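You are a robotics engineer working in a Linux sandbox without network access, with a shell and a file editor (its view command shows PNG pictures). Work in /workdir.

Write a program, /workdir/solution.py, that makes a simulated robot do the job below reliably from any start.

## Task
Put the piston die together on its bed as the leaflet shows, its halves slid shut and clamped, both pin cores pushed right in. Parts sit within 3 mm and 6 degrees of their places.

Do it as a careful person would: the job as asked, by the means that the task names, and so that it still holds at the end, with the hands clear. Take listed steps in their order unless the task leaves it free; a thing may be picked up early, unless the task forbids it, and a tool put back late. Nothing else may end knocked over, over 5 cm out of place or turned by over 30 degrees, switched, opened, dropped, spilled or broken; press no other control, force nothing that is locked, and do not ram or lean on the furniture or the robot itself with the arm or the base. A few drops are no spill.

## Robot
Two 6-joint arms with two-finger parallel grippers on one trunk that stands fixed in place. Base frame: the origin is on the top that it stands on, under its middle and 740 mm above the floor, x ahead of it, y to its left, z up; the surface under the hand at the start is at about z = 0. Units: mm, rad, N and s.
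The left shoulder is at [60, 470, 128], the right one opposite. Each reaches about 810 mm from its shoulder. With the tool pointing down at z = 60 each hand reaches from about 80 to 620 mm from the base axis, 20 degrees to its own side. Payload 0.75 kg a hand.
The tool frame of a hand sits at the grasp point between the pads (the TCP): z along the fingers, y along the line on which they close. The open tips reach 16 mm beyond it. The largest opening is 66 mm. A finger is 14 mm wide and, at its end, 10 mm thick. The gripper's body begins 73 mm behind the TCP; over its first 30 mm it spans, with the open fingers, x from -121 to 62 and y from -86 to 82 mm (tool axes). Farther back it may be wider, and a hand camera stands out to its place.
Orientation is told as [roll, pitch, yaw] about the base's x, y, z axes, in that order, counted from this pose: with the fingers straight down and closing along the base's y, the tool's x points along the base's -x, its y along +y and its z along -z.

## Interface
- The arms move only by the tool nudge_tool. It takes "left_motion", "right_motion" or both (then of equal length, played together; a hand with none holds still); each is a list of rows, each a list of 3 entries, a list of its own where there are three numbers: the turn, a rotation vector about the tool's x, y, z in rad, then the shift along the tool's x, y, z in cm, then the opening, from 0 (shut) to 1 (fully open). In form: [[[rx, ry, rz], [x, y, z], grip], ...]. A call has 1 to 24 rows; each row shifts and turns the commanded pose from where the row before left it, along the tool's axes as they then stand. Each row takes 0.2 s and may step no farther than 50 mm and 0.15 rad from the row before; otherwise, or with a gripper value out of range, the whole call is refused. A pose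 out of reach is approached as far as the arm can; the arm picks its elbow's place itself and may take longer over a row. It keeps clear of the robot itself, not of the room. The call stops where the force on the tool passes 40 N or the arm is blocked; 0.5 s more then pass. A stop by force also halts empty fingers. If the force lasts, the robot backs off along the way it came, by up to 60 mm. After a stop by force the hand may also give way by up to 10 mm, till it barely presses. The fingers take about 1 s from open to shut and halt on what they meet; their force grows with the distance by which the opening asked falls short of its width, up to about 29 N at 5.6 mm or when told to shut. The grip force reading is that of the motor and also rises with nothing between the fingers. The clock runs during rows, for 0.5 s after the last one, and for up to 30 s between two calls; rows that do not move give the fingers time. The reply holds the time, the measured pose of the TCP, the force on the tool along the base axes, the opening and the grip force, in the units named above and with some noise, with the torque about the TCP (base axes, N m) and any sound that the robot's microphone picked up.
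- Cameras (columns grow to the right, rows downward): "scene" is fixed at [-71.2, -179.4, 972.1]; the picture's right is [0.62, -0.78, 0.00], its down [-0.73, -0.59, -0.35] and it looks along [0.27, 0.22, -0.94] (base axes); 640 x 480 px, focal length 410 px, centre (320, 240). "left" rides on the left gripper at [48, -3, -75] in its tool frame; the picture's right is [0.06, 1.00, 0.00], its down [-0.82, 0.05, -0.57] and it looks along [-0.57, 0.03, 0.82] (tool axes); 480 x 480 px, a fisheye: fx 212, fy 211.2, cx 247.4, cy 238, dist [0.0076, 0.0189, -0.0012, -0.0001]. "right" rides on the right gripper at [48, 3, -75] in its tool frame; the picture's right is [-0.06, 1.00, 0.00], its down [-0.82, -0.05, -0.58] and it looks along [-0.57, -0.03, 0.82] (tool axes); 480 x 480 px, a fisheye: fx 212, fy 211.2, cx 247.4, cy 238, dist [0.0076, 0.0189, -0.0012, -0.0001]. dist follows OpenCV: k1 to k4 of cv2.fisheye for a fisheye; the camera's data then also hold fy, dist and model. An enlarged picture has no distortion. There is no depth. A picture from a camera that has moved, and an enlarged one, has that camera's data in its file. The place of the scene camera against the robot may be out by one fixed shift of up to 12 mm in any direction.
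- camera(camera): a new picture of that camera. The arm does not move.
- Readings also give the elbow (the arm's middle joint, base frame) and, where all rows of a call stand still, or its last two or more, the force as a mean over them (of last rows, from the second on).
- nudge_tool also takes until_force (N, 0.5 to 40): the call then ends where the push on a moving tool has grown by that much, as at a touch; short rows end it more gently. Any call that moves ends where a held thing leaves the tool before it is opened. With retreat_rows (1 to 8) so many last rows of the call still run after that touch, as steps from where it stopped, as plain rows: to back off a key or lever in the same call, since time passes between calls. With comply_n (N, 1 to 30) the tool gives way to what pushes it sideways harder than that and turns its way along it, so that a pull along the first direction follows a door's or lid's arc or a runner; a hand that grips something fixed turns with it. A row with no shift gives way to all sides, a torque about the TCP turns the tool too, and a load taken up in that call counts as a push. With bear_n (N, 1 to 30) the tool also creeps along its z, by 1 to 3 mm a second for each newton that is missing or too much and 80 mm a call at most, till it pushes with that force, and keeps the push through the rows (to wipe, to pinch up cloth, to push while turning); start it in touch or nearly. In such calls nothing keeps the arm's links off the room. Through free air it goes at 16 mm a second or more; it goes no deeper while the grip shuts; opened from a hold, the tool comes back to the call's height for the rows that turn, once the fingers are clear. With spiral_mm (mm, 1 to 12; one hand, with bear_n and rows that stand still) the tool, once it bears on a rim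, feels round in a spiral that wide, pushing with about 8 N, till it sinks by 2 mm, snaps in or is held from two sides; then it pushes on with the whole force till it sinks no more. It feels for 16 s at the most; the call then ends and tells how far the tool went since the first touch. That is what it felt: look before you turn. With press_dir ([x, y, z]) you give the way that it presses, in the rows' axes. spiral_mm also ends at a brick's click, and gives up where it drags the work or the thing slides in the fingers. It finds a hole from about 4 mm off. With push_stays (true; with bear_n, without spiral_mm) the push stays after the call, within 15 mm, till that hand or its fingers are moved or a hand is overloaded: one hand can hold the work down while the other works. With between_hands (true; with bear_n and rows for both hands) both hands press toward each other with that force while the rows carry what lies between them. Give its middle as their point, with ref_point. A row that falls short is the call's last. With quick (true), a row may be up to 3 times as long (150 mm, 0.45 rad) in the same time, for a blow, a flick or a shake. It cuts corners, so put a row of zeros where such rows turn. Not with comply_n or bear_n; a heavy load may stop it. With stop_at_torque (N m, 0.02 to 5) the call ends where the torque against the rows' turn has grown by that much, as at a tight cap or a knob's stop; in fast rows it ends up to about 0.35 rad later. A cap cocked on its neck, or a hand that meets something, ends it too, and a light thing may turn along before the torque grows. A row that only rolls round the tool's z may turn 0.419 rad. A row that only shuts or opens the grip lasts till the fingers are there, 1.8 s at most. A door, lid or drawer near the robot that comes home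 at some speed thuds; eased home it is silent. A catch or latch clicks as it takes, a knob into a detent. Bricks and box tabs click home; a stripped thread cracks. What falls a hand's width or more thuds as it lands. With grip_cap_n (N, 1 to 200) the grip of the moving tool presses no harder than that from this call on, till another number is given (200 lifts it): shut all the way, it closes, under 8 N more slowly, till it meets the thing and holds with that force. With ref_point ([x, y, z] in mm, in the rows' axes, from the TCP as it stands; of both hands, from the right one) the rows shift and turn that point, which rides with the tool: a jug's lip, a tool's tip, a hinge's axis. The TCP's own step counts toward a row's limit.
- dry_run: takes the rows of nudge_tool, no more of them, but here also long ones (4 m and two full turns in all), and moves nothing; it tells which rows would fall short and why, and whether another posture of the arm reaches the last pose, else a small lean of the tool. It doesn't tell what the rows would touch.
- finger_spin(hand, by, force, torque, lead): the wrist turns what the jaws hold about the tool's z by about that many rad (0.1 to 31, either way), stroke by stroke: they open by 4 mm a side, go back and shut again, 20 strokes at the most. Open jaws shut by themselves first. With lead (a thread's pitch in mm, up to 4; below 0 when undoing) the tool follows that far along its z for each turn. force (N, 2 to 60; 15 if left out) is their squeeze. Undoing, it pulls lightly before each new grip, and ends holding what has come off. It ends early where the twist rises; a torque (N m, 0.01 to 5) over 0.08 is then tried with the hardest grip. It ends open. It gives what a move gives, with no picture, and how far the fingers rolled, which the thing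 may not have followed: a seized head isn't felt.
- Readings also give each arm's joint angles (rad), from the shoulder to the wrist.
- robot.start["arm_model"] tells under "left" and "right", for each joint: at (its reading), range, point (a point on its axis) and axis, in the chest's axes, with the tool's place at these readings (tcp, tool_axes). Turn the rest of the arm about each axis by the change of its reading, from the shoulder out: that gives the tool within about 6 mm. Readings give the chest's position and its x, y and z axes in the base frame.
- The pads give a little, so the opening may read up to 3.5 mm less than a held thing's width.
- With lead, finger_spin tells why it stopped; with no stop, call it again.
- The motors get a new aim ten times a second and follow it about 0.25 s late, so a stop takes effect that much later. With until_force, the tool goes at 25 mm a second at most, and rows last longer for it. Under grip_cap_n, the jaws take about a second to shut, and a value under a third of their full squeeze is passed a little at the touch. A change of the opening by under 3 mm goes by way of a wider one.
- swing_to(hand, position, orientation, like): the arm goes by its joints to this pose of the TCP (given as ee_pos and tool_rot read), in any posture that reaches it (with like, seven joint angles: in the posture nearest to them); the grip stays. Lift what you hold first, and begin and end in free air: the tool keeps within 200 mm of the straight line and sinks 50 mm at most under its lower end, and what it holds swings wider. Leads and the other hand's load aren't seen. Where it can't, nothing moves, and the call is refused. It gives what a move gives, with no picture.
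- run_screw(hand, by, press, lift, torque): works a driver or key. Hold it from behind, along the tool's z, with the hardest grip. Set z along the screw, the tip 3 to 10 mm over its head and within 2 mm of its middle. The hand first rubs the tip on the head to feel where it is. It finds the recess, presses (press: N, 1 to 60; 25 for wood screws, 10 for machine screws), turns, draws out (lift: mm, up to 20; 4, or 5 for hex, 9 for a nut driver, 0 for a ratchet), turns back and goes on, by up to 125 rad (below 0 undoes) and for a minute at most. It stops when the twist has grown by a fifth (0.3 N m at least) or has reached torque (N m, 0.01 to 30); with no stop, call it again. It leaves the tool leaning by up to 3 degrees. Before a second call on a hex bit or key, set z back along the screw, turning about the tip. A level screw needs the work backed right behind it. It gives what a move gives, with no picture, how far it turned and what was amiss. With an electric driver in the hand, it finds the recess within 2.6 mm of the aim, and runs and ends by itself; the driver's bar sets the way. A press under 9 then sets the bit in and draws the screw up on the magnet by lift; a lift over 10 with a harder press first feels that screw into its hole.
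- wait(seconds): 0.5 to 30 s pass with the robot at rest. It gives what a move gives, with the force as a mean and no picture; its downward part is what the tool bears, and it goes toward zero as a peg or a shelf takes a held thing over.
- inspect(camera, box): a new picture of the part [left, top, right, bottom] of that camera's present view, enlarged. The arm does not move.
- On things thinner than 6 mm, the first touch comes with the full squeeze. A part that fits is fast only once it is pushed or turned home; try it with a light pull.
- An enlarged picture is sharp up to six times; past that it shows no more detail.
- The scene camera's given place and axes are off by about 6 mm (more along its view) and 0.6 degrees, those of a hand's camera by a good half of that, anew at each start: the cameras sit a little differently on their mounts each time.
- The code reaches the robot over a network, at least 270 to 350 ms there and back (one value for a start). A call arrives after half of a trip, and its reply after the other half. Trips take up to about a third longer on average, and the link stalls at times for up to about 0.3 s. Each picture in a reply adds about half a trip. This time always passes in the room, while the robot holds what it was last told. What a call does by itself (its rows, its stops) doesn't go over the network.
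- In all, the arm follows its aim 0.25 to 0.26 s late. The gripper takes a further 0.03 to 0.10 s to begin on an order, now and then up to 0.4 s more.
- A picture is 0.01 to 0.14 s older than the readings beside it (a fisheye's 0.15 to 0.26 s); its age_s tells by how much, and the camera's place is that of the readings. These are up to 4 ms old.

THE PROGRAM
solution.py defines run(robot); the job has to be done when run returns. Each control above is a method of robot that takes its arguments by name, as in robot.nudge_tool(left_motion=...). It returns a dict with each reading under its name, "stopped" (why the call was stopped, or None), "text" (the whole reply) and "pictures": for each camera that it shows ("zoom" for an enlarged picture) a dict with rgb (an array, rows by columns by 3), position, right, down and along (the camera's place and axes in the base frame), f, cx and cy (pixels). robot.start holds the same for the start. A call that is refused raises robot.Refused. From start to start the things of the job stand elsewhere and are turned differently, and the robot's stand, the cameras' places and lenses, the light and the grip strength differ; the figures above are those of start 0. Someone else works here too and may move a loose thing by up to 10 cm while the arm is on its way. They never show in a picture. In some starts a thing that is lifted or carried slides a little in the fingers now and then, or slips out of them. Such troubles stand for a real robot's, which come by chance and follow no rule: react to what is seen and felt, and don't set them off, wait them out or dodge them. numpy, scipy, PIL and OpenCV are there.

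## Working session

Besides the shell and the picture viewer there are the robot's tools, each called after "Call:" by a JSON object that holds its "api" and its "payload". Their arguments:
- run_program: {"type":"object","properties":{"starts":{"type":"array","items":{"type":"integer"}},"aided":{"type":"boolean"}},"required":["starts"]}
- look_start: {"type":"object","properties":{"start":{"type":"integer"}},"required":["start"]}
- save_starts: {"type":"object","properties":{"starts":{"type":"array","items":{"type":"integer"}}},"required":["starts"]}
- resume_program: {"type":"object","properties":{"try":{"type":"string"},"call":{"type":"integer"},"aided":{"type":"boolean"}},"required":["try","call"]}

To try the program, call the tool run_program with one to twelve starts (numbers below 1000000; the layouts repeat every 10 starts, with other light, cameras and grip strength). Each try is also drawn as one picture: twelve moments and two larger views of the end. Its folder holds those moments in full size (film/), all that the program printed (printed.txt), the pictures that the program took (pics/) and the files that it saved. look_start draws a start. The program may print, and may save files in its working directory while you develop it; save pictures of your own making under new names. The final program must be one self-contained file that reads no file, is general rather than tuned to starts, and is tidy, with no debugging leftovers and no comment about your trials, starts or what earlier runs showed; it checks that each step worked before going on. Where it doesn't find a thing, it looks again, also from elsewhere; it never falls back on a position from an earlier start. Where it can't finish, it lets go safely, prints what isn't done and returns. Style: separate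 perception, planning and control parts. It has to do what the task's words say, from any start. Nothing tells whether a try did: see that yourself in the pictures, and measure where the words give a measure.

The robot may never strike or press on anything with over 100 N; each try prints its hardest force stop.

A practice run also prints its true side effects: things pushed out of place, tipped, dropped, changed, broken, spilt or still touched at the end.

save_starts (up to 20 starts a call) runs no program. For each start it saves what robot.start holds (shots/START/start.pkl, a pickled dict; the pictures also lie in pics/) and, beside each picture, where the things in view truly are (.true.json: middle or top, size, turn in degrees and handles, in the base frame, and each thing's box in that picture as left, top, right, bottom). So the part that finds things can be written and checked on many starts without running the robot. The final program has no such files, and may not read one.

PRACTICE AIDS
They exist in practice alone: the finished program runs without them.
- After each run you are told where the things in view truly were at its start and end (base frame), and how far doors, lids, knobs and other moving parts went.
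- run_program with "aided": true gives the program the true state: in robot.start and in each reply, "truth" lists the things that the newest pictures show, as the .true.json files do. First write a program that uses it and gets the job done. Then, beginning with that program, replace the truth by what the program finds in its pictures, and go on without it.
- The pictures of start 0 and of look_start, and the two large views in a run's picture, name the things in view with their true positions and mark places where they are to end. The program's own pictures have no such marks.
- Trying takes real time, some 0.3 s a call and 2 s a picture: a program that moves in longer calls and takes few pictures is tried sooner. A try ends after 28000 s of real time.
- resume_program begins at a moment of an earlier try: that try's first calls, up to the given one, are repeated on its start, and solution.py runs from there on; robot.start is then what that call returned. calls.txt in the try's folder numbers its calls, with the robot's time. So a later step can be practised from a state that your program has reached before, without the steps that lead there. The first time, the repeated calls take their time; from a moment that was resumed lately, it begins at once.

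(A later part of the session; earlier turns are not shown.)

```bash
cd /workdir; ls runs runs/025_start9 | head -70; grep -v judge runs/025_start9/printed.txt | cut -c1-150 | head -330
```

```text
runs:
002_start1
003_start11
004_start11
005_start9
006_start1
006_start12
006_start3
006_start7
007_start1
007_start12
008_start20
008_start21
008_start22
008_start23
008_start24
008_start25
008_start26
008_start27
008_start28
008_start29
009_start9
010_start9
011_start9
012_start9
013_start9
014_start9
015_start9
016_start9
017_start9
018_start9
019_start9
020_start0
020_start9
021_start9
022_start1
023_start9
024_start11
025_start9

runs/025_start9:
calls.txt
film
film.png
log.pkl
logpics0.pkl
logpics1.pkl
logpics2.pkl
pics
printed.txt
solution.py
states.pkl
survey: [] [207.98  -1.05  -0.  ] 2.070606063629507
== 3 left half at call 16 t=48 wall=64 cpu=38
  [17] grasp left 2.91 [-0.98 -0.19 -0.  ] [-1.   -0.04  0.  ]
  [22] at grasp [-0.12 -0.2   1.48]
  [24] look failed
  [27] held True  [ 0.25 -0.07 -0.03] [-0.32  0.03  1.65] 10.9
  [29] line 4.96 [0.59 1.42 0.  ] 0.48
  [31] line 3.43 [-0.88  0.86  0.  ] 0.45
  [33] line 1.93 [-0.47 -0.33 -0.  ] 0.34
  [34] feed 5.33 [-0.49 -0.68 -0.  ] [ 0.2 -0.7 -4.2]
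  [35] feed 0.00 [-0.02 -0.98 -0.  ] [-0.5  0.9  7.6]
  [37] slid -0.08 [-3.5  9.  -7.1]
  [39] done [ 0.06 -0.25 -0.48] 0.83
== 4 right half at call 39 t=120 wall=111 cpu=45
  [41] grasp right 2.92 [-0.98 -0.19 -0.  ] [-1.   -0.04  0.  ]
  [46] at grasp [ 0.6   0.7  -0.83]
  [48] held True  [-0.16  0.1   0.48] [ 0.03  0.23 -0.63] 10.8
  [51] held True  [0.23 0.13 0.13] [ 0.54 -0.58 -1.94] 10.7
  [53] line 5.53 [ 0.86  0.35 -0.  ] 0.08
  [54] feed 4.85 [ 1.17  0.11 -0.  ] [ 0.8  0.  -4.7]
  [55] feed -0.35 [0.74 0.7  0.  ] [-1.1 -4.2  2.9]
  [57] slid 0.80 [-2.1 -5.7 -7. ]
  [59] done [ 0.55 -0.52 -0.13] 0.34
== 5 far clamp at call 59 t=165 wall=147 cpu=51
  [61] grasp left 4.94 [ 0.38 -0.93  0.  ] [-0.03  1.    0.  ]
  [68] at grasp [ 0.81 -0.71 -0.18]
  [70] look failed
  [76] line 6.46 [ 0.65 -0.08  0.  ] 0.40
  [77] feed 17.75 [0.6  0.04 0.  ] [-0.1 -1.2  1.2]
  [78] feed 16.16 [0.38 0.23 0.  ] [-0.7  1.3 -0.7]
  [79] feed 12.35 [0.48 0.27 0.  ] [ 0.7 -2.6  0. ]
  [80] feed 3.63 [0.4  0.26 0.  ] [ 0.6 -1.9  0.2]
  [81] feed -0.06 [ 0.5  -0.07  0.  ] [0.2 0.2 5. ]
  [83] done [-1.05 -1.01  0.72] 0.95
== 6 near clamp at call 83 t=230 wall=195 cpu=61
  [84] grasp left 3.68 [-0.9  -0.43  0.  ] [-1.   -0.02  0.  ]
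  [90] at grasp [-0.23 -0.19  0.43]
  [98] line 8.53 [-0.25 -0.74  0.  ] 0.09
  [99] feed 16.46 [-0.22  0.16  0.  ] [ 0.  -1.4  0.8]
  [100] feed 11.58 [-0.05  0.21  0.  ] [-0.8  1.   0.5]
  [101] feed 0.79 [ 0.02 -0.    0.  ] [-0.1 -0.8  0.8]
  [102] feed -0.21 [ 0.18 -0.61  0.  ] [-0.3  1.  13.8]
  [104] done [-0.18 -0.4   0.2 ] 0.29
== 7 left pin core at call 104 t=276 wall=237 cpu=70
  [105] grasp left 4.53 [-0.03  1.    0.01] [-0.04  1.    0.  ]
  [110] at grasp [0.37 0.22 0.39]
  [116] held True  [-0.15  0.01 -0.  ] [-0.05  1.27 -0.29] 21.0
  [118] line 6.91 [-0.11 -0.   -1.34] 0.19
  [120] line 5.36 [-0.61 -0.02 -0.35] 0.25
  [121] feed 23.53 [-0.6  -0.02 -0.19] [-1.2  6.7 -0.6]
  [122] feed 14.59 [-0.36 -0.01  0.22] [-1.7  5.3 -0.6]
  [123] feed 5.04 [0.11 0.   0.39] [-1.2  6.1 -2. ]
  [127] !! stopped in row 8 (left hand): the force on the tool passed its limit at 40 N (the readings are from after the stop); the commanded pose is 
  [127] pressed [-0.97 -5.45 -5.14] [-1.6  5.7  6.5]
  [128] !! stopped in row 6 (left hand): the force on the tool passed its limit at 43 N (the readings are from after the stop); the commanded pose is 
  [128] pressed [-1.27 -5.29 -5.49] [-1.8  5.7  5. ]
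  [131] done [-0.34  0.22  1.82] 1.63
== 9 ring insert at call 131 t=337 wall=297 cpu=80
  [132] grasp left 11.99 [-0.25  0.97  0.  ] [-0.29  0.96  0.  ]
  [137] at grasp [-1.73 -0.57 -0.04]
  [138] at grasp [-0.48  0.45  0.84]
  [140] look failed
  [144] held True  [-0.03  0.03 -0.38] [-0.33 -1.17  0.01] 50.5
  [146] line 6.80 [-0.32 -0.74  0.  ] 0.28
  [148] line 4.62 [-0.22 -0.7   0.  ] 0.04
  [149] feed 6.77 [0.8  0.13 0.  ] [0.3 0.1 7.7]
  [153] pressed [-0.31  0.71 -1.01] [-0.9  0.6 12.9]
  [154] pressed [-0.32  0.75 -0.87] [-1.3  3.8 15.4]
  [157] done [0.18 0.97 2.2 ] 0.79
== 10 left dowel at call 157 t=403 wall=371 cpu=99
  [159] grasp right 4.53 [ 0.29 -0.96  0.  ] [-0.47 -0.88  0.  ]
  [164] at grasp [ 0.34 -0.23 -0.59]
  [172] line 4.11 [ 0.29 -0.56  0.  ] 0.23
  [173] feed 11.05 [-0.43  0.83  0.  ] [ 1.9  6.3 -0.1]
  [174] feed 9.35 [-0.62  0.66  0.  ] [3.1 6.8 0.2]
  [175] feed 3.22 [-0.12  0.59  0.  ] [3.5 5.9 2.6]
  [176] feed 3.28 [-0.13  0.93  0.  ] [1.8 3.5 6.9]
  [177] feed 3.26 [-0.43  1.04  0.  ] [-2.8 -6.   6. ]
  [178] held True  [-0.21 -0.04 -0.14] [-0.12 -1.51 -0.02] 8.5
  [178] fed 3.36 [0.14 1.2  0.  ]
  [180] held True  [0.19 0.07 0.27] [0.25 1.72 0.01] 8.5
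  [182] line 6.12 [-0.62  0.02  0.  ] 0.31
  [183] feed 10.64 [-0.04  0.01  0.  ] [3.1 7.9 0.2]
  [184] feed 3.26 [-0.46 -0.05  0.  ] [ 3.   7.8 -0.3]
  [185] feed 3.13 [-0.32  0.45  0.  ] [1.6 4.2 4.6]
  [186] feed 2.88 [-0.21  0.66  0.  ] [-1.6 -6.5  8. ]
  [187] held True  [-0.27  0.05 -0.14] [-0.34 -1.63  0.  ] 8.5
  [187] fed 3.33 [0.1  1.07 0.  ]
  [189] held True  [ 0.22 -0.    0.09] [0.44 1.83 0.02] 8.5
  [191] line 5.84 [-0.77 -0.02  0.  ] 0.26
  [192] feed 11.23 [-0.15 -0.6   0.  ] [ 3.1  8.1 -0.3]
  [193] feed 9.70 [-0.22 -0.19  0.  ] [1.5 4.9 0.7]
  [194] feed 3.17 [-0.52  0.2   0.  ] [0.9 5.4 4.8]
  [195] feed 3.11 [-0.49  0.36  0.  ] [-2.3 -6.1  7.1]
  [196] feed 3.13 [-0.3   0.67  0.  ] [-1.6 -6.3  6.4]
  [197] held True  [-0.29 -0.01 -0.08] [ 0.09 -1.63  0.02] 8.5
  [197] fed 3.32 [0.21 1.08 0.  ]
  [199] held True  [0.25 0.05 0.15] [ 0.02  1.75 -0.01] 8.5
  [201] line 7.00 [ 0.17 -0.08 -0.  ] 0.11
  [202] feed 11.67 [-1.31 -0.33 -0.  ] [ 3.   7.9 -0.5]
  [203] feed 11.19 [-0.88  0.21 -0.  ] [3.7 7.3 2.8]
  [204] feed 3.77 [-0.4   0.23 -0.  ] [3.9 9.  1.4]
  [205] feed 3.21 [-0.25  0.11 -0.  ] [-0.5 -5.1  6.2]
  [206] feed 3.06 [-0.23  1.31 -0.  ] [-2.5 -8.8  6.1]
  [207] held True  [-0.29  0.01 -0.1 ] [ 0.03 -1.55  0.03] 8.5
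  [207] fed 3.30 [0.33 1.5  0.  ]
  [209] held True  [0.33 0.08 0.17] [ 0.01  2.32 -0.01] 8.5
  [211] line 6.84 [-0.48 -1.01  0.  ] 0.26
  [213] line 4.60 [-0.69  0.2  -0.  ] 0.22
  [214] feed 11.07 [ 0.33  0.46 -0.  ] [1.4 5.7 0.3]
  [215] feed 11.14 [ 0.49  0.93 -0.  ] [1.8 4.8 1.5]
  [216] feed 10.63 [ 0.    0.79 -0.  ] [1.3 4.8 3.7]
  [217] fed 10.65 [0.25 0.45 0.  ]
  [219] held True  [-0.18  0.03 -0.05] [-0.19 -1.91  0.04] 8.5
  [221] held True  [-0.34  0.09  0.06] [ 0.28  1.3  -0.04] 8.5
  [221] line 6.58 [-1.52 -0.41  0.  ] 1.16
  [223] held True  [ 0.35 -0.11 -0.04] [-0.33 -1.36  0.02] 8.5
  [223] line 5.79 [-0.93  3.39  0.  ] 0.66
  [225] line 3.45 [-0.92 -1.08  0.  ] 0.51
  [227] line 0.66 [-1.27 -0.87  0.  ] 1.07
  [229] line 4.21 [-0.42  2.94  0.  ] 0.09
  [231] line 3.50 [-0.98  0.85  0.  ] 0.95
  [232] feed 9.92 [-0.45 -0.3   0.  ] [-0.9 -3.5  0.4]
  [233] feed 3.16 [-0.09  0.35  0.  ] [2.3 8.4 0.7]
  [234] feed 3.20 [-0.13  0.53  0.  ] [2.1 4.4 6.4]
  [235] feed 3.02 [-0.09  0.86  0.  ] [-2.8 -5.   7. ]
  [236] fed 3.28 [-0.09  1.2   0.  ]
  [238] held True  [ 0.17 -0.01  0.12] [0.15 1.39 0.03] 8.5
  [240] line 9.66 [1.05 2.74 0.  ] 0.22
  [242] line 6.42 [0.28 1.53 0.  ] 0.85
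  [244] line 4.30 [0.46 0.35 0.  ] 1.37
  [245] feed 10.89 [0.03 1.17 0.  ] [2.3 6.3 2.2]
  [246] feed 8.85 [-0.42  0.93  0.  ] [0.8 2.3 2. ]
  [247] feed 2.75 [-0.39  1.08  0.  ] [1.8 2.4 7.4]
  [248] feed 2.62 [-0.13  1.62  0.  ] [ 0.3  1.9 10.1]
  [249] feed 2.80 [-0.31  1.39  0.  ] [-3.1 -8.3  7.7]
  [250] fed 3.19 [-0.36  1.61  0.  ]
  [252] held True  [ 0.34 -0.01  0.22] [0.33 2.33 0.01] 8.5
left dowel: the dowel doesn't go in
  [257] line 6.16 [ 0.27 -0.88  0.  ] 0.11
  [259] line 4.33 [ 0.06 -1.02  0.  ] 0.27
  [261] line 2.83 [-0.13  0.01  0.  ] 0.10
  [262] feed 11.11 [-0.33 -0.    0.  ] [1.1 0.5 1. ]
  [263] feed 1.81 [-0.38  0.22  0.  ] [0.6 0.4 2.4]
  [264] feed -1.06 [0.56 0.84 0.  ] [-4.6 -2.3 17.4]
== 11 right dowel at call 265 t=626 wall=656 cpu=143
  [266] grasp right 5.27 [-0.69 -0.73 -0.01] [-0.89  0.47  0.  ]
  [271] at grasp [-0.59  0.49 -0.18]
  [279] line 6.18 [-0.16  0.81  0.  ] 0.12
  [281] line 4.12 [-0.31  0.37  0.  ] 0.15
  [282] feed 11.05 [0.3  0.06 0.  ] [0.6 0.  4.5]
  [283] feed 8.18 [ 0.48 -0.03  0.  ] [-0.2 -1.2  2.6]
  [284] feed 3.40 [0.55 0.27 0.  ] [-0.2 -1.8 13.3]
  [285] feed 3.41 [0.61 0.4  0.  ] [-0.9 -2.4 15.1]
  [286] feed 3.43 [0.75 0.47 0.  ] [-1.1 -3.2 15. ]
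  [287] fed 3.44 [0.53 0.29 0.  ]
  [291] line 5.52 [ 0.88 -0.88  0.  ] 1.94
  [293] line 5.43 [0.36 0.29 0.  ] 0.26
  [294] feed 11.05 [0.09 0.4  0.  ] [3.1 4.7 1.2]
  [295] feed 10.86 [0.06 0.27 0.  ] [2.3 2.9 2.3]
  [296] feed 3.36 [0.4  0.43 0.  ] [-1.9 -5.6  3.7]
  [297] feed 3.36 [0.3  0.91 0.  ] [-2.7 -6.8 10.3]
  [298] feed 3.27 [0.27 0.96 0.  ] [-2.  -6.2 12.6]
  [299] fed 3.17 [0.4  0.65 0.  ]
  [303] line 7.74 [-1.5   1.12  0.  ] 0.46
  [305] line 5.82 [-1.3   1.13  0.  ] 0.57
  [307] line 5.09 [-1.15  0.99  0.  ] 0.70
  [309] line 4.14 [-0.57  0.79  0.  ] 0.86
  [311] line -0.00 [-0.94 -0.47  0.  ] 0.94
  [313] line 0.15 [-0.19  1.17  0.  ] 1.25
  [314] feed 9.58 [-0.3  -0.07  0.  ] [ 1.7  1.9 -0.9]
  [315] feed 3.10 [-0.03 -0.21  0.  ] [-2.4 -6.1  4. ]
  [316] feed 3.10 [0.41 0.92 0.  ] [-2.4 -7.1  9.5]
  [317] feed 3.01 [0.42 1.01 0.  ] [ -3.5 -10.2   9.3]
  [318] fed 3.12 [0.19 0.79 0.  ]
  [322] line 5.48 [-0.49  0.    0.  ] 0.09
  [323] feed 11.32 [-0.83  0.28  0.  ] [3.6 4.6 1.2]
  [324] feed 10.64 [-0.1   0.16  0.  ] [3.3 3.7 2.3]
  [325] feed 3.19 [-0.29 -0.05  0.  ] [3.4 4.3 2.8]
  [326] feed 3.09 [-0.    0.08  0.  ] [-1.6 -6.6  6.1]
  [327] feed 3.00 [0.32 0.56 0.  ] [-1.5 -6.1 11.8]
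  [328] fed 3.06 [0.11 0.4  0.  ]
  [332] line 6.78 [-0.62  0.12  0.  ] 0.27
  [333] feed 11.83 [0.67 0.49 0.  ] [ 2.1  5.6 -0.2]
  [334] feed 10.77 [ 0.54 -0.3   0.  ] [1.7 4.  1. ]
  [335] feed 3.10 [0.46 0.41 0.  ] [-3.3 -5.1  2.6]
  [336] feed 3.01 [0.62 0.72 0.  ] [-3.9 -7.9  8.4]
  [337] feed 2.73 [0.62 0.9  0.  ] [-2.6 -5.3 14.4]
  [338] fed 2.81 [0.29 0.48 0.  ]
  [342] line 6.46 [-0.77  0.22  0.  ] 0.19
  [343] feed 11.11 [-0.78 -0.67  0.  ] [2.  6.7 0.1]
  [344] feed 10.14 [ 0.1  -0.58  0.  ] [1.9 4.5 0.6]
  [345] feed 2.98 [-0.1  -0.36  0.  ] [-2.1 -5.3  4.3]
  [346] feed 2.79 [0.24 0.27 0.  ] [-2.2 -6.6  6.9]
  [347] feed 2.70 [0.3  0.39 0.  ] [-1.3 -3.6  9.4]
  [348] fed 2.75 [0.14 0.36 0.  ]
  [352] line 6.74 [-0.61  0.17  0.  ] 0.43
  [353] feed 11.66 [-0.14  1.3   0.  ] [ 1.7  5.  -0.1]
  [354] feed 10.78 [0.46 0.94 0.  ] [1.6 2.9 2.7]
  [355] feed 10.19 [0.64 0.98 0.  ] [ -3.8 -10.5  13.3]
  [356] fed 10.48 [0.31 0.67 0.  ]
right dowel: the dowel doesn't go in
  [364] line 5.98 [-0.02 -0.34  0.  ] 0.22
  [365] feed 11.14 [0.03 0.54 0.  ] [ 1.  -0.3  1.5]
  [366] feed 1.63 [-0.44 -0.19  0.  ] [-0.5 -1.2  2.1]
  [367] feed -0.60 [0.68 0.81 0.  ] [-4.  -1.4 17.6]
== 12 foam filter at call 368 t=842 wall=1056 cpu=188
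  [369] grasp right 9.57 [0.81 0.59 0.  ] [-0.85 -0.53  0.  ]
  [375] at grasp [-1.8  -0.63  0.25]
  [376] at grasp [-0.94  0.11  0.58]
  [378] look failed
  [378] held True  [ 0.15  0.21 -0.11] [ 0.02 -2.03  0.28] 23.2
  [383] held True  [-0.02 -0.18 -0.25] [-0.31  1.16  0.02] 23.2
  [385] line 5.51 [ 1.6  -0.77  0.  ] 0.18
  [387] line 4.03 [0.46 0.28 0.  ] 0.58
  [388] feed 5.77 [ 0.41 -0.68  0.  ] [-0.6 -0.3  1.4]
  [389] feed 1.38 [-0.38 -0.71  0.  ] [-0.2 -2.1  9.2]
  [390] feed 1.22 [-0.38 -0.61  0.  ] [-1.  -2.4  9.6]
  [391] feed 0.57 [-0.46 -0.51  0.  ] [-0.7 -2.9  8.6]
  [393] done [-0.01  0.2   2.21] 1.29
== 13 crown die at call 393 t=923 wall=1155 cpu=220
  [394] grasp right 2.95 [-0.92  0.39 -0.01] [-1.   -0.03  0.  ]
  [399] at grasp [ 0.5  -0.49  0.47]
  [401] look failed
  [407] line 6.18 [1.22 0.01 0.  ] 0.42
  [409] line 1.91 [ 0.97 -0.87  0.  ] 0.59
  [411] line 1.23 [ 0.4  -0.61  0.  ] 0.82
  [412] feed 14.19 [0.91 0.05 0.  ] [ 1.   0.8 -2.4]
  [413] feed 3.56 [ 0.16 -0.41  0.  ] [ 1.1  0.2 -2.7]
  [414] feed -0.10 [0.26 0.21 0.  ] [1.  1.  6.1]
  [416] look failed
  [416] done [ 0.45  0.16 -0.43] 1.72
== 14 pouring cup at call 416 t=995 wall=1245 cpu=254
  [417] grasp right 2.92 [ 0.87  0.49 -0.  ] [-0.3   0.95  0.  ]
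  [424] at grasp [-0.45  0.12 -0.05]
  [426] look failed
  [433] line 6.08 [ 1.41 -0.09  0.  ] 0.19
  [435] line 5.09 [1.29 0.12 0.  ] 0.12
  [437] line 3.22 [0.18 0.16 0.  ] 0.35
  [438] feed 4.09 [0.35 0.44 0.  ] [0.3 0.2 0.7]
  [439] feed 0.87 [0.32 1.18 0.  ] [-0.4 -2.8 14.3]
  [441] done [ 0.56 -0.19  1.12] 0.21
== 15 feeder sleeve at call 441 t=1082 wall=1328 cpu=285
  [442] grasp right 53.10 [-0.96  0.27  0.01] [0.83 0.55 0.02]
  [447] at grasp [-0.68 -0.4  -0.69]
  [456] line 6.14 [ 1.3  -0.56  0.01] 0.20
  [458] line 5.14 [ 0.66  1.45 -0.02] 0.86
  [460] line 4.16 [ 0.4  -0.57  0.01] 1.10
  [461] feed 12.28 [ 0.58 -0.22  0.01] [-1.2 -3.4  2.6]
  [462] feed 12.10 [ 0.49  0.32 -0.  ] [-1.8 -2.7  4.3]
  [463] feed 11.46 [ 0.75  1.07 -0.02] [1.9 5.8 1.8]
  [464] fed 11.73 [0.34 0.04 0.  ]
  [468] line 7.44 [-0.04  0.22 -0.01] 0.17
  [469] feed 14.74 [ 0.31  2.22 -0.05] [-0.5 -2.1 -0.1]
  [470] feed 12.66 [-0.36  0.14 -0.01] [-1.1 -4.6  1. ]
  [471] feed 12.54 [-0.37  0.22 -0.01] [-1.9 -7.2  3. ]
  [472] feed 12.27 [-0.07  0.91 -0.02] [1.5 6.3 1.4]
  [473] fed 11.92 [-0.24  0.39 -0.01]
  [477] line 7.29 [-0.33 -0.3   0.  ] 0.09
  [478] feed 14.24 [ 1.15  2.66 -0.05] [-0.7 -4.5  2.6]
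  [479] feed 12.26 [ 0.09  0.03 -0.  ] [-1.3 -4.3  2.8]
  [480] feed 12.15 [-0.    0.06 -0.  ] [-1.  -4.8  6.1]
  [481] feed 9.21 [ 0.11  1.05 -0.02] [2.2 7.1 0.8]
  [482] feed 3.12 [-0.17  0.97 -0.02] [2.5 6.2 0.6]
  [483] feed 0.17 [ 0.25  1.49 -0.03] [1.5 4.2 0.1]
  [485] done [ 0.26  0.15 -0.38] 1.00
end 1213.7 1515.4162638187408 {'swing_to': 1.4, 'nudge_tool': 853.1, 'camera': 47.1, 'dry_run': 78.6, 'inspect': 211.9}
```

```bash
cd /workdir; cat dev/ba.py dev/tools.py dev/env.py dev/truth.py tmp/v.py tmp/sub.py tmp/c.py; ls -t tmp/*.py | head -20
```

```text
"""Joint shape refinement on logged close-ups with known true poses."""
exec(open('/workdir/dev/env.py').read())
def bed(x0=114.7,x1=89.5,hy=97.85,h1=10.1,x2=89.7,x3=64.0,top=21.1,ra=77.2,rb=68.8,rc=42.95,rd=51.4,ry=95.85,rt=29.2,dr=23.5,dt=26.3,wx=13.0,wy=4.96,sx=9.77,sy=4.26,so=12.83,bx0=103.9,bx1=79.1,by=87.,br=5.0,bh=.7):
    sockets=[[(oblong(*s),dt),(oblong(*s),top+.5)] for s in ((wx,wy),(sx,sy,0,so),(sx,sy,0,-so))]
    return (prism(rectangle(-x0,x1,-hy,hy),0,h1,DARK)+prism(rectangle(-x2,x3,-hy,hy),h1,top,DARK)+prism(rectangle(-ra,-rb,-ry,ry),top,rt,BRASS)+prism(rectangle(rc,rd,-ry,ry),top,rt,BRASS)
      +prism(circle(dr,count=28),top,dt,STEEL,sockets)+[f for x in (-bx0,bx1) for y in (-by,by) for f in turned([(br,h1),(br,h1+bh)],STEEL,count=12,x=x,y=y)])
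def bol(bx,by,z,br,bh): return [f for x in (-bx,bx) for y in (-by,by) for f in turned([(br,z),(br,z+bh)],STEEL,count=12,x=x,y=y)]
def crack(px=31.8,py=74.9,h=3.,bx=23.8,by=67.,kx=17.8,kh=19.,br=5.,bh=.7,wx=13.,wy=4.96,sx=9.77,sy=4.26,so=51.8):
    sockets=[[(oblong(*s),kh),(oblong(*s),kh-8)] for s in ((wx,wy),(sx,sy,0,so),(sx,sy,0,-so))]
    return prism(oblong(px,py),0,h,DARK)+bol(bx,by,h,br,bh)+prism(oblong(kx,py),h,kh,DARK,sockets)
def prack(px=25.7,py=31.8,h=3.,bx=19.,by=25.,br=5.,bh=.7): return prism(oblong(px,py),0,h,DARK)+bol(bx,by,h,br,bh)
def drack(px=51.6,py=17.9,h=3.,bx=44.,by=10.,kx=36.9,ky=12.8,kh=12.9,br=5.,bh=.7): return prism(oblong(px,py),0,h,DARK)+bol(bx,by,h,br,bh)+prism(oblong(kx,ky),h,kh,DARK)
def side(r=18.8,y0=6.45,y1=17.35,rt=16.45,y2=15.4,z0=0.,z1=27.2,z2=30.2):
    return solid([(band(r,y0,y1,5),z0),(band(r,y0,y1,5),z1),(band(rt,y0,y2,5),z2)],CREAM)+tenon(9.3,3.8,12.8)
def wedge(r=19.1,hy=5.9,rn=17.2,rt=16.6,ty=5.3,z0=0.,z1=27.,z2=29.4,z3=30.):
    b=band(r,-hy,hy,3); return solid([(b,z0),(b,z1),(band(rn,-hy,hy,3),z2),(band(rt,-ty,ty,3),z3)],RUST)+tenon(12.5,4.5)
def half_(x1=40.,y1=35.9,xa=12.,xb=30.,y2=17.,x0=66.,y0=0.,sx=50.,bore=23.9,sprue=4.7,zl=37.6,cb=26.5,pk=12.3,cb2=27.2,pk2=13.4,zc=46.6,H=47.6,dr=5.3,dx=28.8,dy=26.,t0=87.9,t1=61.8,ty=7.7,ty2=5.7,tz0=26.,tz1=43.4,tz2=45.4,br=11.1,by=43.9,bb=7.8,bz=19.4,foot=0.,bx=0.):
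    def outline(b,s): return np.r_[[[x1,0],[x1,y1],[-xa,y1],[-xb,y2],[-x0,y2],[-x0,0]],arc(s,180,0,9,-sx),arc(b,180,0,13)]
    hole=[(circle(dr,dx,dy,14),z) for z in (H,38.5)]
    f=prism(outline(bore,sprue),foot,zl,IRON)+solid([(outline(cb,pk),zl),(outline(cb,pk),zc),(outline(cb2,pk2),H)],IRON,[hole])
    for a,b in ((-t0,-x0),(x1,t1)): f+=solid([(rectangle(a,b,0,ty),tz0),(rectangle(a,b,0,ty),tz1),(rectangle(a,b,0,ty2),tz2)],IRON)
    return f+moved(turned([(br,y1),(br,by)],IRON,[(bb,by),(bb,36.9)],20),Pose([bx,0,bz],LYING))
def clamp(hx=7.9,hy=15.,tx=7.1,ty=14.2,zb=18.4,z1=32.6,z2=33.4,fy=10.7,ly=8.6,lz=3.6):
    f=solid([(oblong(hx,hy),zb),(oblong(hx,hy),z1),(oblong(tx,ty),z2)],RED); leg=rectangle(-hx,hx,ly,hy)
    for yaw in (0,180): f+=moved(solid([(rectangle(-hx,hx,fy,hy),0),(leg,lz),(leg,zb)],RED),placed(yaw=yaw))
    return f
def pin(r0=4.6,l0=26.,r=6.,l1=24.6,ha=9.6,h=10.6,z0=0.,z1=1.,z2=17.,z3=18.,hb=9.6):
    return turned([(r0,-l0),(r,-l1),(r,z0)],STEEL,count=20)+turned([(ha,z0),(h,z1),(h,z2),(hb,z3)],BRASS)
def dowel(r0=3.8,r=4.95,z1=1.15,z2=28.6,z3=29.7): return turned([(r0,0),(r,z1),(r,z2),(r0,z3)],STEEL,count=20)
def ring(r=25.9,z1=8.9,rt=25.3,z2=9.5,it=21.8,i=21.2): return turned([(r,0),(r,z1),(rt,z2)],BLACK,[(it,z2),(i,z1),(i,0)],32)
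def foam(r=12.,z1=15.7,rt=11.2,z2=16.5): return turned([(r,0),(r,z1),(rt,z2)],PINK)
def crown(R=31.,er=10.4,ex=29.,ey=26.,hr=6.06,p=9.3,cr=18.85,z1=22.6,ct=18.1,z2=23.4,it=14.5,i=13.35,z3=22.4,zf=9.8,b=8.4):
    o=np.r_[arc(R,92,268,15),arc(er,-92,0,6,ex,-ey),arc(er,0,92,6,ex,ey)]
    return prism(o,0,p,BLUE,[[(circle(hr,ex,y,14),z) for z in (p,0)] for y in (-ey,ey)])+turned([(cr,p),(cr,z1),(ct,z2)],BLUE,[(it,z2),(i,z3),(i,zf),(b,zf),(b,p+.05)],28)
def cup(r0=16.,z1=18.,r2=20.5,z2=32.,r3=21.05,z3=39.7,it=17.95,ib=12.): return turned([(r0,0),(r0,z1),(r2,z2),(r3,z3)],CLAY,[(it,z3),(ib,2)],28)
def sleeve(r=13.05,z1=34.9,rt=12.45,z2=35.5,i=7.9): return turned([(r,0),(r,z1),(rt,z2)],WHITE,[(i,z2),(i,0)],28)
class Mirrored:
    def __init__(s,shape): s.shape=shape
    def body(s,pl,**k): return s.shape.body(pl,offset=MIRROR,**k)
SH={'bed':Shape(bed),'core rack':Shape(crack),'pin rack':Shape(prack),'dowel rack':Shape(drack),'side core':Shape(side),'wedge core':Shape(wedge),'left half':Shape(half_,fixed=('y0',)),'clamp':Shape(clamp),'pin core':Shape(pin),
    'dowel':Shape(dowel),'ring insert':Shape(ring),'foam filter':Shape(foam),'crown die':Shape(crown),'pouring cup':Shape(cup),'feeder sleeve':Shape(sleeve)}
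shapes=list(SH.values()); SH['right half']=Mirrored(SH['left half'])
REST={'side core':28,'wedge core':28,'left half':22,'right half':22,'clamp':50,'pin core':42,'dowel':57,'ring insert':60,'foam filter':60,'crown die':70,'pouring cup':70,'feeder sleeve':80}
RACKZ={'side core':21,'wedge core':21,'pin core':15,'dowel':4}
def views_of(n,start='*',last=9999,first=0):
    R=Run(n,start); out=[]; shared={}; cs=[c for c in sorted(R.states) if first<=c<=last]
    wide=lambda c:'zoom' not in R.log[R.states[c]['i']][2]['pictures']
    groups=[[c]+[d for d in (c-1,c+1) if d in cs] for c in cs if wide(c)]
    for g in groups:
        st=R.states[g[-1]]; cam=Placement(Pose(*st['cam']),(3,3,3,2,2,2)); bodies=[]
        bedp=[Pose(*p) for _,nm,p,_ in st['things'] if nm=='bed']
        for idx,name,p,fitted in st['things']:
            p=Pose(*p); key=(idx,fitted)
            if key not in shared:
                if name=='bed': pl=Placement(p)
                elif name in SEATS: pl=Placement(Pose(np.r_[p.t[:2],0],about_z(p.yaw)),(3,3,.01,.01,.01,2))
                elif fitted:
                    rel=bedp[0].inverse@p; tight=name in('side core','wedge core')
                    q=Pose(np.r_[p.t[:2],REST[name]],p.R if name=='pin core' else about_z(p.yaw))
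                    if tight: q=bedp[0]@placed(0,0,28,round(rel.yaw/180)*180)
                    pl=Placement(q,(.3,.3,.02,.3,.3,1) if tight else (1,1,.02 if name!='pin core' else .2,.02 if 'half' in name else .5,.02 if 'half' in name else .5,1.5))
                elif name in RACKZ and p.t[2]>2:
                    pl=Placement(Pose(np.r_[p.t[:2],RACKZ[name]],p.R),(2,2,.02,.5,.5,2))
                else: pl=Placement(Pose(np.r_[p.t[:2],0],about_z(p.yaw)),(3,3,.01,.01,.01,3))
                shared[key]=pl
            bodies.append(SH[name].body(shared[key]))
        hs=[R.states[c]['held'] for c in g if R.states[c]['held']]
        if hs: bodies.append(Body(KINDS[hs[-1][0]].mesh,cam,False,cam.pose.inverse@Pose(*hs[-1][1])))
        bodies+=gripper_bodies(cam,cam.pose.inverse@Pose(*st['tool']),st['gap'])
        out+=[(R.picture(c),cam,bodies) for c in g]
    return out,shared
import sys,glob,inspect as _i
sys.path.insert(0,'/workdir/tmp')
from lg import pics,loadpic,mont
np.set_printoptions(precision=2,suppress=True,linewidth=170)
def campose(d):
    R=np.array([d['right'],d['down'],d['along']]).T; u,_,v=np.linalg.svd(R); return Pose(d['position'],u@v)
def overlay(ps,scale=1,crop=None):
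    im=np.ascontiguousarray(cv2.resize(ps.picture.rgb,None,fx=scale,fy=scale,interpolation=cv2.INTER_CUBIC))
    hit=((ps.trust>0.1)&(np.abs(ps.misses())<1.3)).any(1) if hasattr(ps,'trust') and len(ps) else np.zeros(len(ps),bool)
    for u,h in zip(ps.pixels(),hit):
        x,y=np.rint((u+.5)*scale-.5).astype(int); im[max(y,0):y+(2 if scale>1 else 1),max(x,0):x+(2 if scale>1 else 1)]=(0,255,0) if h else (255,0,255)
    if crop: im=im[crop[1]*scale:crop[3]*scale,crop[0]*scale:crop[2]*scale]
    return im
def aim(picture,camera,bodies,reach):
    ps=EdgePoints(picture,camera,bodies); sh=best_shift(ps,reach); c=ps.pixels().mean(0)
    a,b=picture.rays([c,c+sh]); camera.pose=Pose(camera.pose.t,camera.pose.R@turn(np.cross(b,a))); return sh
class Shape:
    def __init__(s,fn,free=None,fixed=(),**kw):
        s.fn=fn; s.p={k:float(v.default) for k,v in _i.signature(fn).parameters.items()}; s.p.update(kw); s.p0=dict(s.p)
        s.free=[k for k in (free if free is not None else s.p) if k not in fixed]; s.users=[]; s.build()
    def build(s):
        s.mesh=Mesh(s.fn(**s.p))
        for b in s.users: b.mesh=s.mesh
    def body(s,pl,**k): b=Body(s.mesh,pl,**k); s.users.append(b); return b
def shapefit(views,shapes,reaches=(6,4,3,3),spacing=4,sig=2.0):
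    for reach in reaches:
        sets=[EdgePoints(*v,spacing) for v in views]; sets=[p for p in sets if len(p)]
        for p in sets: p.search(reach)
        D={}
        for s in shapes:
            for k in s.free:
                m=Mesh(s.fn(**{**s.p,k:s.p[k]+.002}))
                D[s,k]=(m.points-s.mesh.points)/.002 if m.points.shape==s.mesh.points.shape else print('topology',k) or s.mesh.points*0
        keys=list(D); delta=np.zeros(len(keys)); dl=[]
        for p in sets:
            d=np.zeros((len(keys),len(p),3))
            for j,(s,k) in enumerate(keys):
                for n,b in enumerate(p.bodies):
                    if b in s.users:
                        o=p.owner==n; e=s.mesh.edges[p.edge[o]]; f=p.fraction[o][:,None]; d[j,o]=D[s,k][e[:,0]]*(1-f)+D[s,k][e[:,1]]*f
            dl.append(d)
        for blur in np.geomspace(reach/2,max(.8,reach/8),5):
            terms=[(p.slopes(),*p.pull(blur)) for p in sets]
            free=list({pl:None for sl,_,_ in terms for pl in sl}); n=6*len(free); N=n+len(keys); A=np.zeros((N,N)); v=np.zeros(N)
            for p,d,(sl,w,way) in zip(sets,dl,terms):
                J=np.zeros((len(p),N))
                for pl,b in sl.items(): i=free.index(pl)*6; J[:,i:i+6]=b
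                seen=p.in_camera(); here=p.picture.project(seen)
                g=np.stack([((p.picture.project(seen+.01*a)-here)*p.normal).sum(1) for a in np.eye(3)],1)*100@p.camera.pose.R.T
                for m in np.unique(p.owner): g[p.owner==m]=g[p.owner==m]@p.bodies[m].pose.R
                J[:,n:]=(d*g).sum(2).T; w=w/max(blur,1)**2
                A+=J.T@(J*w[:,None]); v+=J.T@(w*way)
            for i,pl in enumerate(free): A[6*i:6*i+6,6*i:6*i+6]+=pl.information; v[6*i:6*i+6]+=pl.information@pl.prior.minus(pl.pose)
            for j,(s,k) in enumerate(keys): A[n+j,n+j]+=sig**-2; v[n+j]+=(s.p0[k]-s.p[k]-delta[j])/sig**2
            C=np.linalg.inv(A); st=C@v
            for i,pl in enumerate(free): pl.pose=pl.pose.stepped(st[6*i:6*i+6])
            delta+=st[n:]
            for p,d in zip(sets,dl): p.local=p.local+np.einsum('j,jnk->nk',st[n:],d)
        for j,(s,k) in enumerate(keys): s.p[k]+=delta[j]
        for s in shapes: s.build()
    sd=np.sqrt(np.diag(C))[n:]
    for s in shapes: print(s.fn.__name__,', '.join(f'{k}={s.p[k]:.2f}'+('?' if sd[j]>.25 else '') for j,(t,k) in enumerate(keys) if t is s))
    return sets
def mosaic(run,scale=5):
    Z=pics(run,'zoom','mosaic'); S=[p for p in pics(run,'scene')][-1]
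    im=cv2.resize(S['rgb'],None,fx=scale,fy=scale,interpolation=cv2.INTER_CUBIC)
    for z in Z:
        x0=int(round(S['cx']*scale-z['cx'])); y0=int(round(S['cy']*scale-z['cy'])); im[y0:y0+480,x0:x0+640]=z['rgb']
    d=dict(S); d.update(rgb=im,f=Z[0]['f'],cx=S['cx']*scale,cy=S['cy']*scale); return d
def crop(d,P,half,cam=None,out=480):
    pc=Picture({**d,'rgb':d['rgb'][:8,:8]}); cam=cam or campose(d); q=cam.inverse(np.array([P],float)); u=pc.project(q)[0]; h=half*d['f']/q[0,2]
    s=out/(2*h); M=np.array([[s,0,-s*(u[0]-h)],[0,s,-s*(u[1]-h)]]); return cv2.warpAffine(d['rgb'],M,(out,out),flags=cv2.INTER_CUBIC)
def gam(im,g=.6): return (255*(im/255.)**g).astype(np.uint8)
def tool(s,h): return Pose(s[h+'_ee_pos'],Rotation.from_euler('xyz',s[h+'_tool_rot']).as_matrix()@np.diag([-1.,1,-1]))
def fingers(FS,gap,pl,matched=True):
    out=[]
    for m in (Pose(),MIRROR):
        o=m@Pose([0,gap/2,0]); out+=[FS.body(pl,offset=o,matched=matched),Body(KN,pl,False,o)]
    return out+[Body(PALM,pl,False)]
import pickle
class _Lazy(dict):
    def __getitem__(s,k): return cv2.imdecode(dict.__getitem__(s,'png'),1) if k=='rgb' else dict.__getitem__(s,k)
def load_log(d):
    L=pickle.load(open(d+'/log.pkl','rb'))
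    for f in glob.glob(d+'/logpics*.pkl'):
        for i,ps in pickle.load(open(f,'rb')).items():
            for c,p in ps.items(): L[i][2]['pictures'][c]=_Lazy(L[i][2]['pictures'][c],png=p)
    return L
class Run:
    def __init__(s,n,start="*"):
        s.dir=glob.glob(f"/workdir/runs/{n:03d}_start{start}")[0]; s.log=load_log(s.dir); s.states=pickle.load(open(s.dir+'/states.pkl','rb'))
    def picture(s,c):
        st=s.states[c]; d=list(s.log[st['i']][2]['pictures'].values())[0]
        return Picture(d,Picture(s.log[0][2]['pictures'][st['hand']]).table,'zoom' not in s.log[st['i']][2]['pictures'])
    def view(s,c,shapes={},spread=(2,2,2,3,3,3),shared=None):
        """picture, camera, bodies; things free; shared: dict idx->Placement"""
        st=s.states[c]; cam=Placement(Pose(*st['cam']),(2,2,2,1,1,1)); out=[]
        def mk(name,pl,**k): return shapes[name].body(pl,**k) if name in shapes else Body(KINDS[name].mesh,pl,**k)
        for idx,name,p,_ in st['things']:
            pl=Placement(Pose(*p),None if name=='bed' else FIXED if name in SEATS else spread)
            if shared is not None: pl=shared.setdefault(idx,pl)
            out.append(mk(name,pl))
        if st['held']: out.append(mk(st['held'][0],Placement(Pose(*st['held'][1]),spread)))
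        return s.picture(c),cam,out+gripper_bodies(cam,cam.pose.inverse@Pose(*st['tool']),st['gap'])
def sheet(sets,cols=4,size=440,g=.7):
    ims=[]
    for p in sets:
        q=copy.copy(p); q.picture=copy.copy(p.picture); q.picture.rgb=gam(p.picture.rgb,g); im=overlay(q,1); ims.append(im if im.shape[0]==im.shape[1]==size else cv2.resize(im[:,(im.shape[1]-im.shape[0])//2:][:,:im.shape[0]],(size,size),interpolation=cv2.INTER_AREA))
    while len(ims)%cols: ims.append(ims[0]*0)
    cv2.imwrite('/workdir/tmp/m.png',np.vstack([np.hstack(ims[i:i+cols]) for i in range(0,len(ims),cols)])[...,::-1])
import glob
for f in sorted(glob.glob('/workdir/src/*.py'))+['/workdir/dev/tools.py']: exec(compile(open(f).read(),f,'exec'))
import json,pickle
MESH={k:Mesh(v) for k,v in SHAPES.items()}
def true_poses(start,T=None):
    T=T or json.load(open(f'/workdir/shots/{start%10}/pics/000_scene.true.json'))['things']; dy=T[2]['centre'][1]-320; out=[]
    out.append(('bed',placed(210,dy)))
    for n,p in (('core rack',placed(275,320+dy)),('pin rack',placed(170,286+dy)),('pin rack',placed(170,-286+dy,0,180)),('dowel rack',placed(230,-385+dy))):
        out.append((n,p)); out+=[(k,p@s) for k,s in SEATS[n]]
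    for t in T:
        n=t['name']; x,y,z=t['centre']; yaw=t['yaw']+90
        if n=='left die half': out.append(('left half',placed(x,y,0,yaw)@Pose([12,-22,0])))
        elif n=='right die half': out.append(('right half',placed(x,y,0,yaw)@Pose([12,22,0])))
        elif n=='die clamp': out.append(('clamp',placed(x,y,0,yaw)))
        elif n=='crown die': out.append((n,placed(x,y,0,yaw)@Pose([-5,0,0])))
        elif n in SHAPES and n not in('side core','wedge core','pin core','dowel'): out.append((n,placed(x,y,0,yaw)))
    return out
def grip_bodies(gap,pl,off=Pose(),matched=False):
    out=[]
    for m in (Pose(),MIRROR):
        o=off@m@Pose([0,gap/2,0]); out+=[Body(FINGER,pl,matched,o),Body(KNUCKLE,pl,False,o)]
    return out+[Body(PALM,pl,False,off)]
# v.py RUN[:start] calls... : raw + dotted overlay, enlarged 
import sys; exec(open('/workdir/dev/env.py').read())
a=sys.argv[1].split(':'); R=Run(int(a[0]),*(a[1:])); ims=[]
for c in sys.argv[2:]:
    c,*cr=map(int,c.split(',')); x,y,s=cr or (0,0,480)
    v=R.view(c)
    for b in v[2]: b.placement.information=None
    v[1].information=None
    ps=fit([v],(3,),7)[0]; k=640/s
    im=cv2.resize(gam(v[0].rgb,.65)[y:y+s,x:x+s],(640,640),interpolation=cv2.INTER_CUBIC)
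    for u in ps.pixels(): cv2.circle(im,tuple(np.rint((u+.5-[x,y])*k-.5).astype(int).tolist()),1,(0,255,0),-1)
    cv2.putText(im,str(c),(4,16),0,.5,(255,255,0),1); ims.append(im)
n=min(len(ims),2 if len(ims)<=4 else 3)
while len(ims)%n: ims.append(ims[0]*0)
cv2.imwrite('/workdir/tmp/m.png',np.vstack([np.hstack(ims[i:i+n]) for i in range(0,len(ims),n)])[...,::-1])
def sub(f,a,b,n=1):
    f='/workdir/'+f; s=open(f).read(); assert a in s,(f,a); open(f,'w').write(s.replace(a,b,n))
def cut(f,a,b,new):
    f='/workdir/'+f; s=open(f).read(); i=s.index(a); j=s.index(b,i) if b else len(s); open(f,'w').write(s[:i]+new+s[j:])
import sys,glob,pickle,numpy as np
np.set_printoptions(precision=1,suppress=True,linewidth=200)
run=glob.glob('/workdir/runs/%03d_start%s'%(int(sys.argv[1].split(':')[0]),(sys.argv[1].split(':')+['*'])[1]))[0]; a,b=int(sys.argv[2]),int(sys.argv[3])
L=pickle.load(open(run+'/log.pkl','rb')); base=L[0][1].get('base',0)
for i,(n,k,r) in enumerate(L):
    if a<=i+base<=b and n=='nudge_tool':
        h='left' if 'left_motion' in k else 'right'; m=k[h+'_motion']
        print(i+base,f"t{r['t']:.0f}",h[0],len(m),f'g{m[-1][2]*66:.0f}',{x:y for x,y in k.items() if 'motion' not in x} or '',np.array(r[h+'_ee_pos']),'F',np.array(r[h+'_contact_force']),'gap',r[h+'_finger_gap'],r[h+'_grasp_force'],r['stopped'] or '',r.get('sound') or '', r['text'][:int(sys.argv[4])] if len(sys.argv)>4 else '')
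    elif a<=i+base<=b and len(sys.argv)>4: print(i+base,n)
tmp/j2.py
tmp/j.py
tmp/e6.py
tmp/e5.py
tmp/e4b.py
tmp/e4.py
tmp/ba2.py
tmp/e3.py
tmp/ba1.py
tmp/e2.py
tmp/v.py
tmp/e1.py
tmp/b2.py
tmp/b1.py
tmp/c.py
tmp/m.py
tmp/f1.py
tmp/h.py
tmp/sub.py
tmp/r1.py
```

```bash
cd /workdir; cat tmp/ba2.py; export OMP_NUM_THREADS=1; python tmp/v.py 25 157 393 416 441 485 131
```

```text
exec(open('/workdir/dev/ba.py').read())
GAMMA=float(sys.argv[1])
V=[]; S=[]
for a in ((22,'1'),(20,'0')):
    v,s=views_of(*a); V+=v; S.append(s)
sets=shapefit(V,shapes,(4,3,3),5,1.0)
for z in (0,1):
  X=[];Y=[]
  for p in sets:
    if (p.picture.distortion is None)!=z: continue
    m=p.misses(); k=np.abs(m).argmin(1); mm=m[np.arange(len(m)),k]; tr=p.trust[np.arange(len(m)),k]; st,al,br=p.profiles(3); c=np.log(br[:,7]/br[:,3]); ok=(abs(mm)<1.5)&(tr>.3)
    X+=list(c[ok]); Y+=list(mm[ok])
  X,Y=np.array(X),np.array(Y); print('gamma',GAMMA,'zoom',z,len(X),'slope',X@Y/(X@X),'rms',Y.std(),'within.4',(abs(Y)<.4).sum())
```

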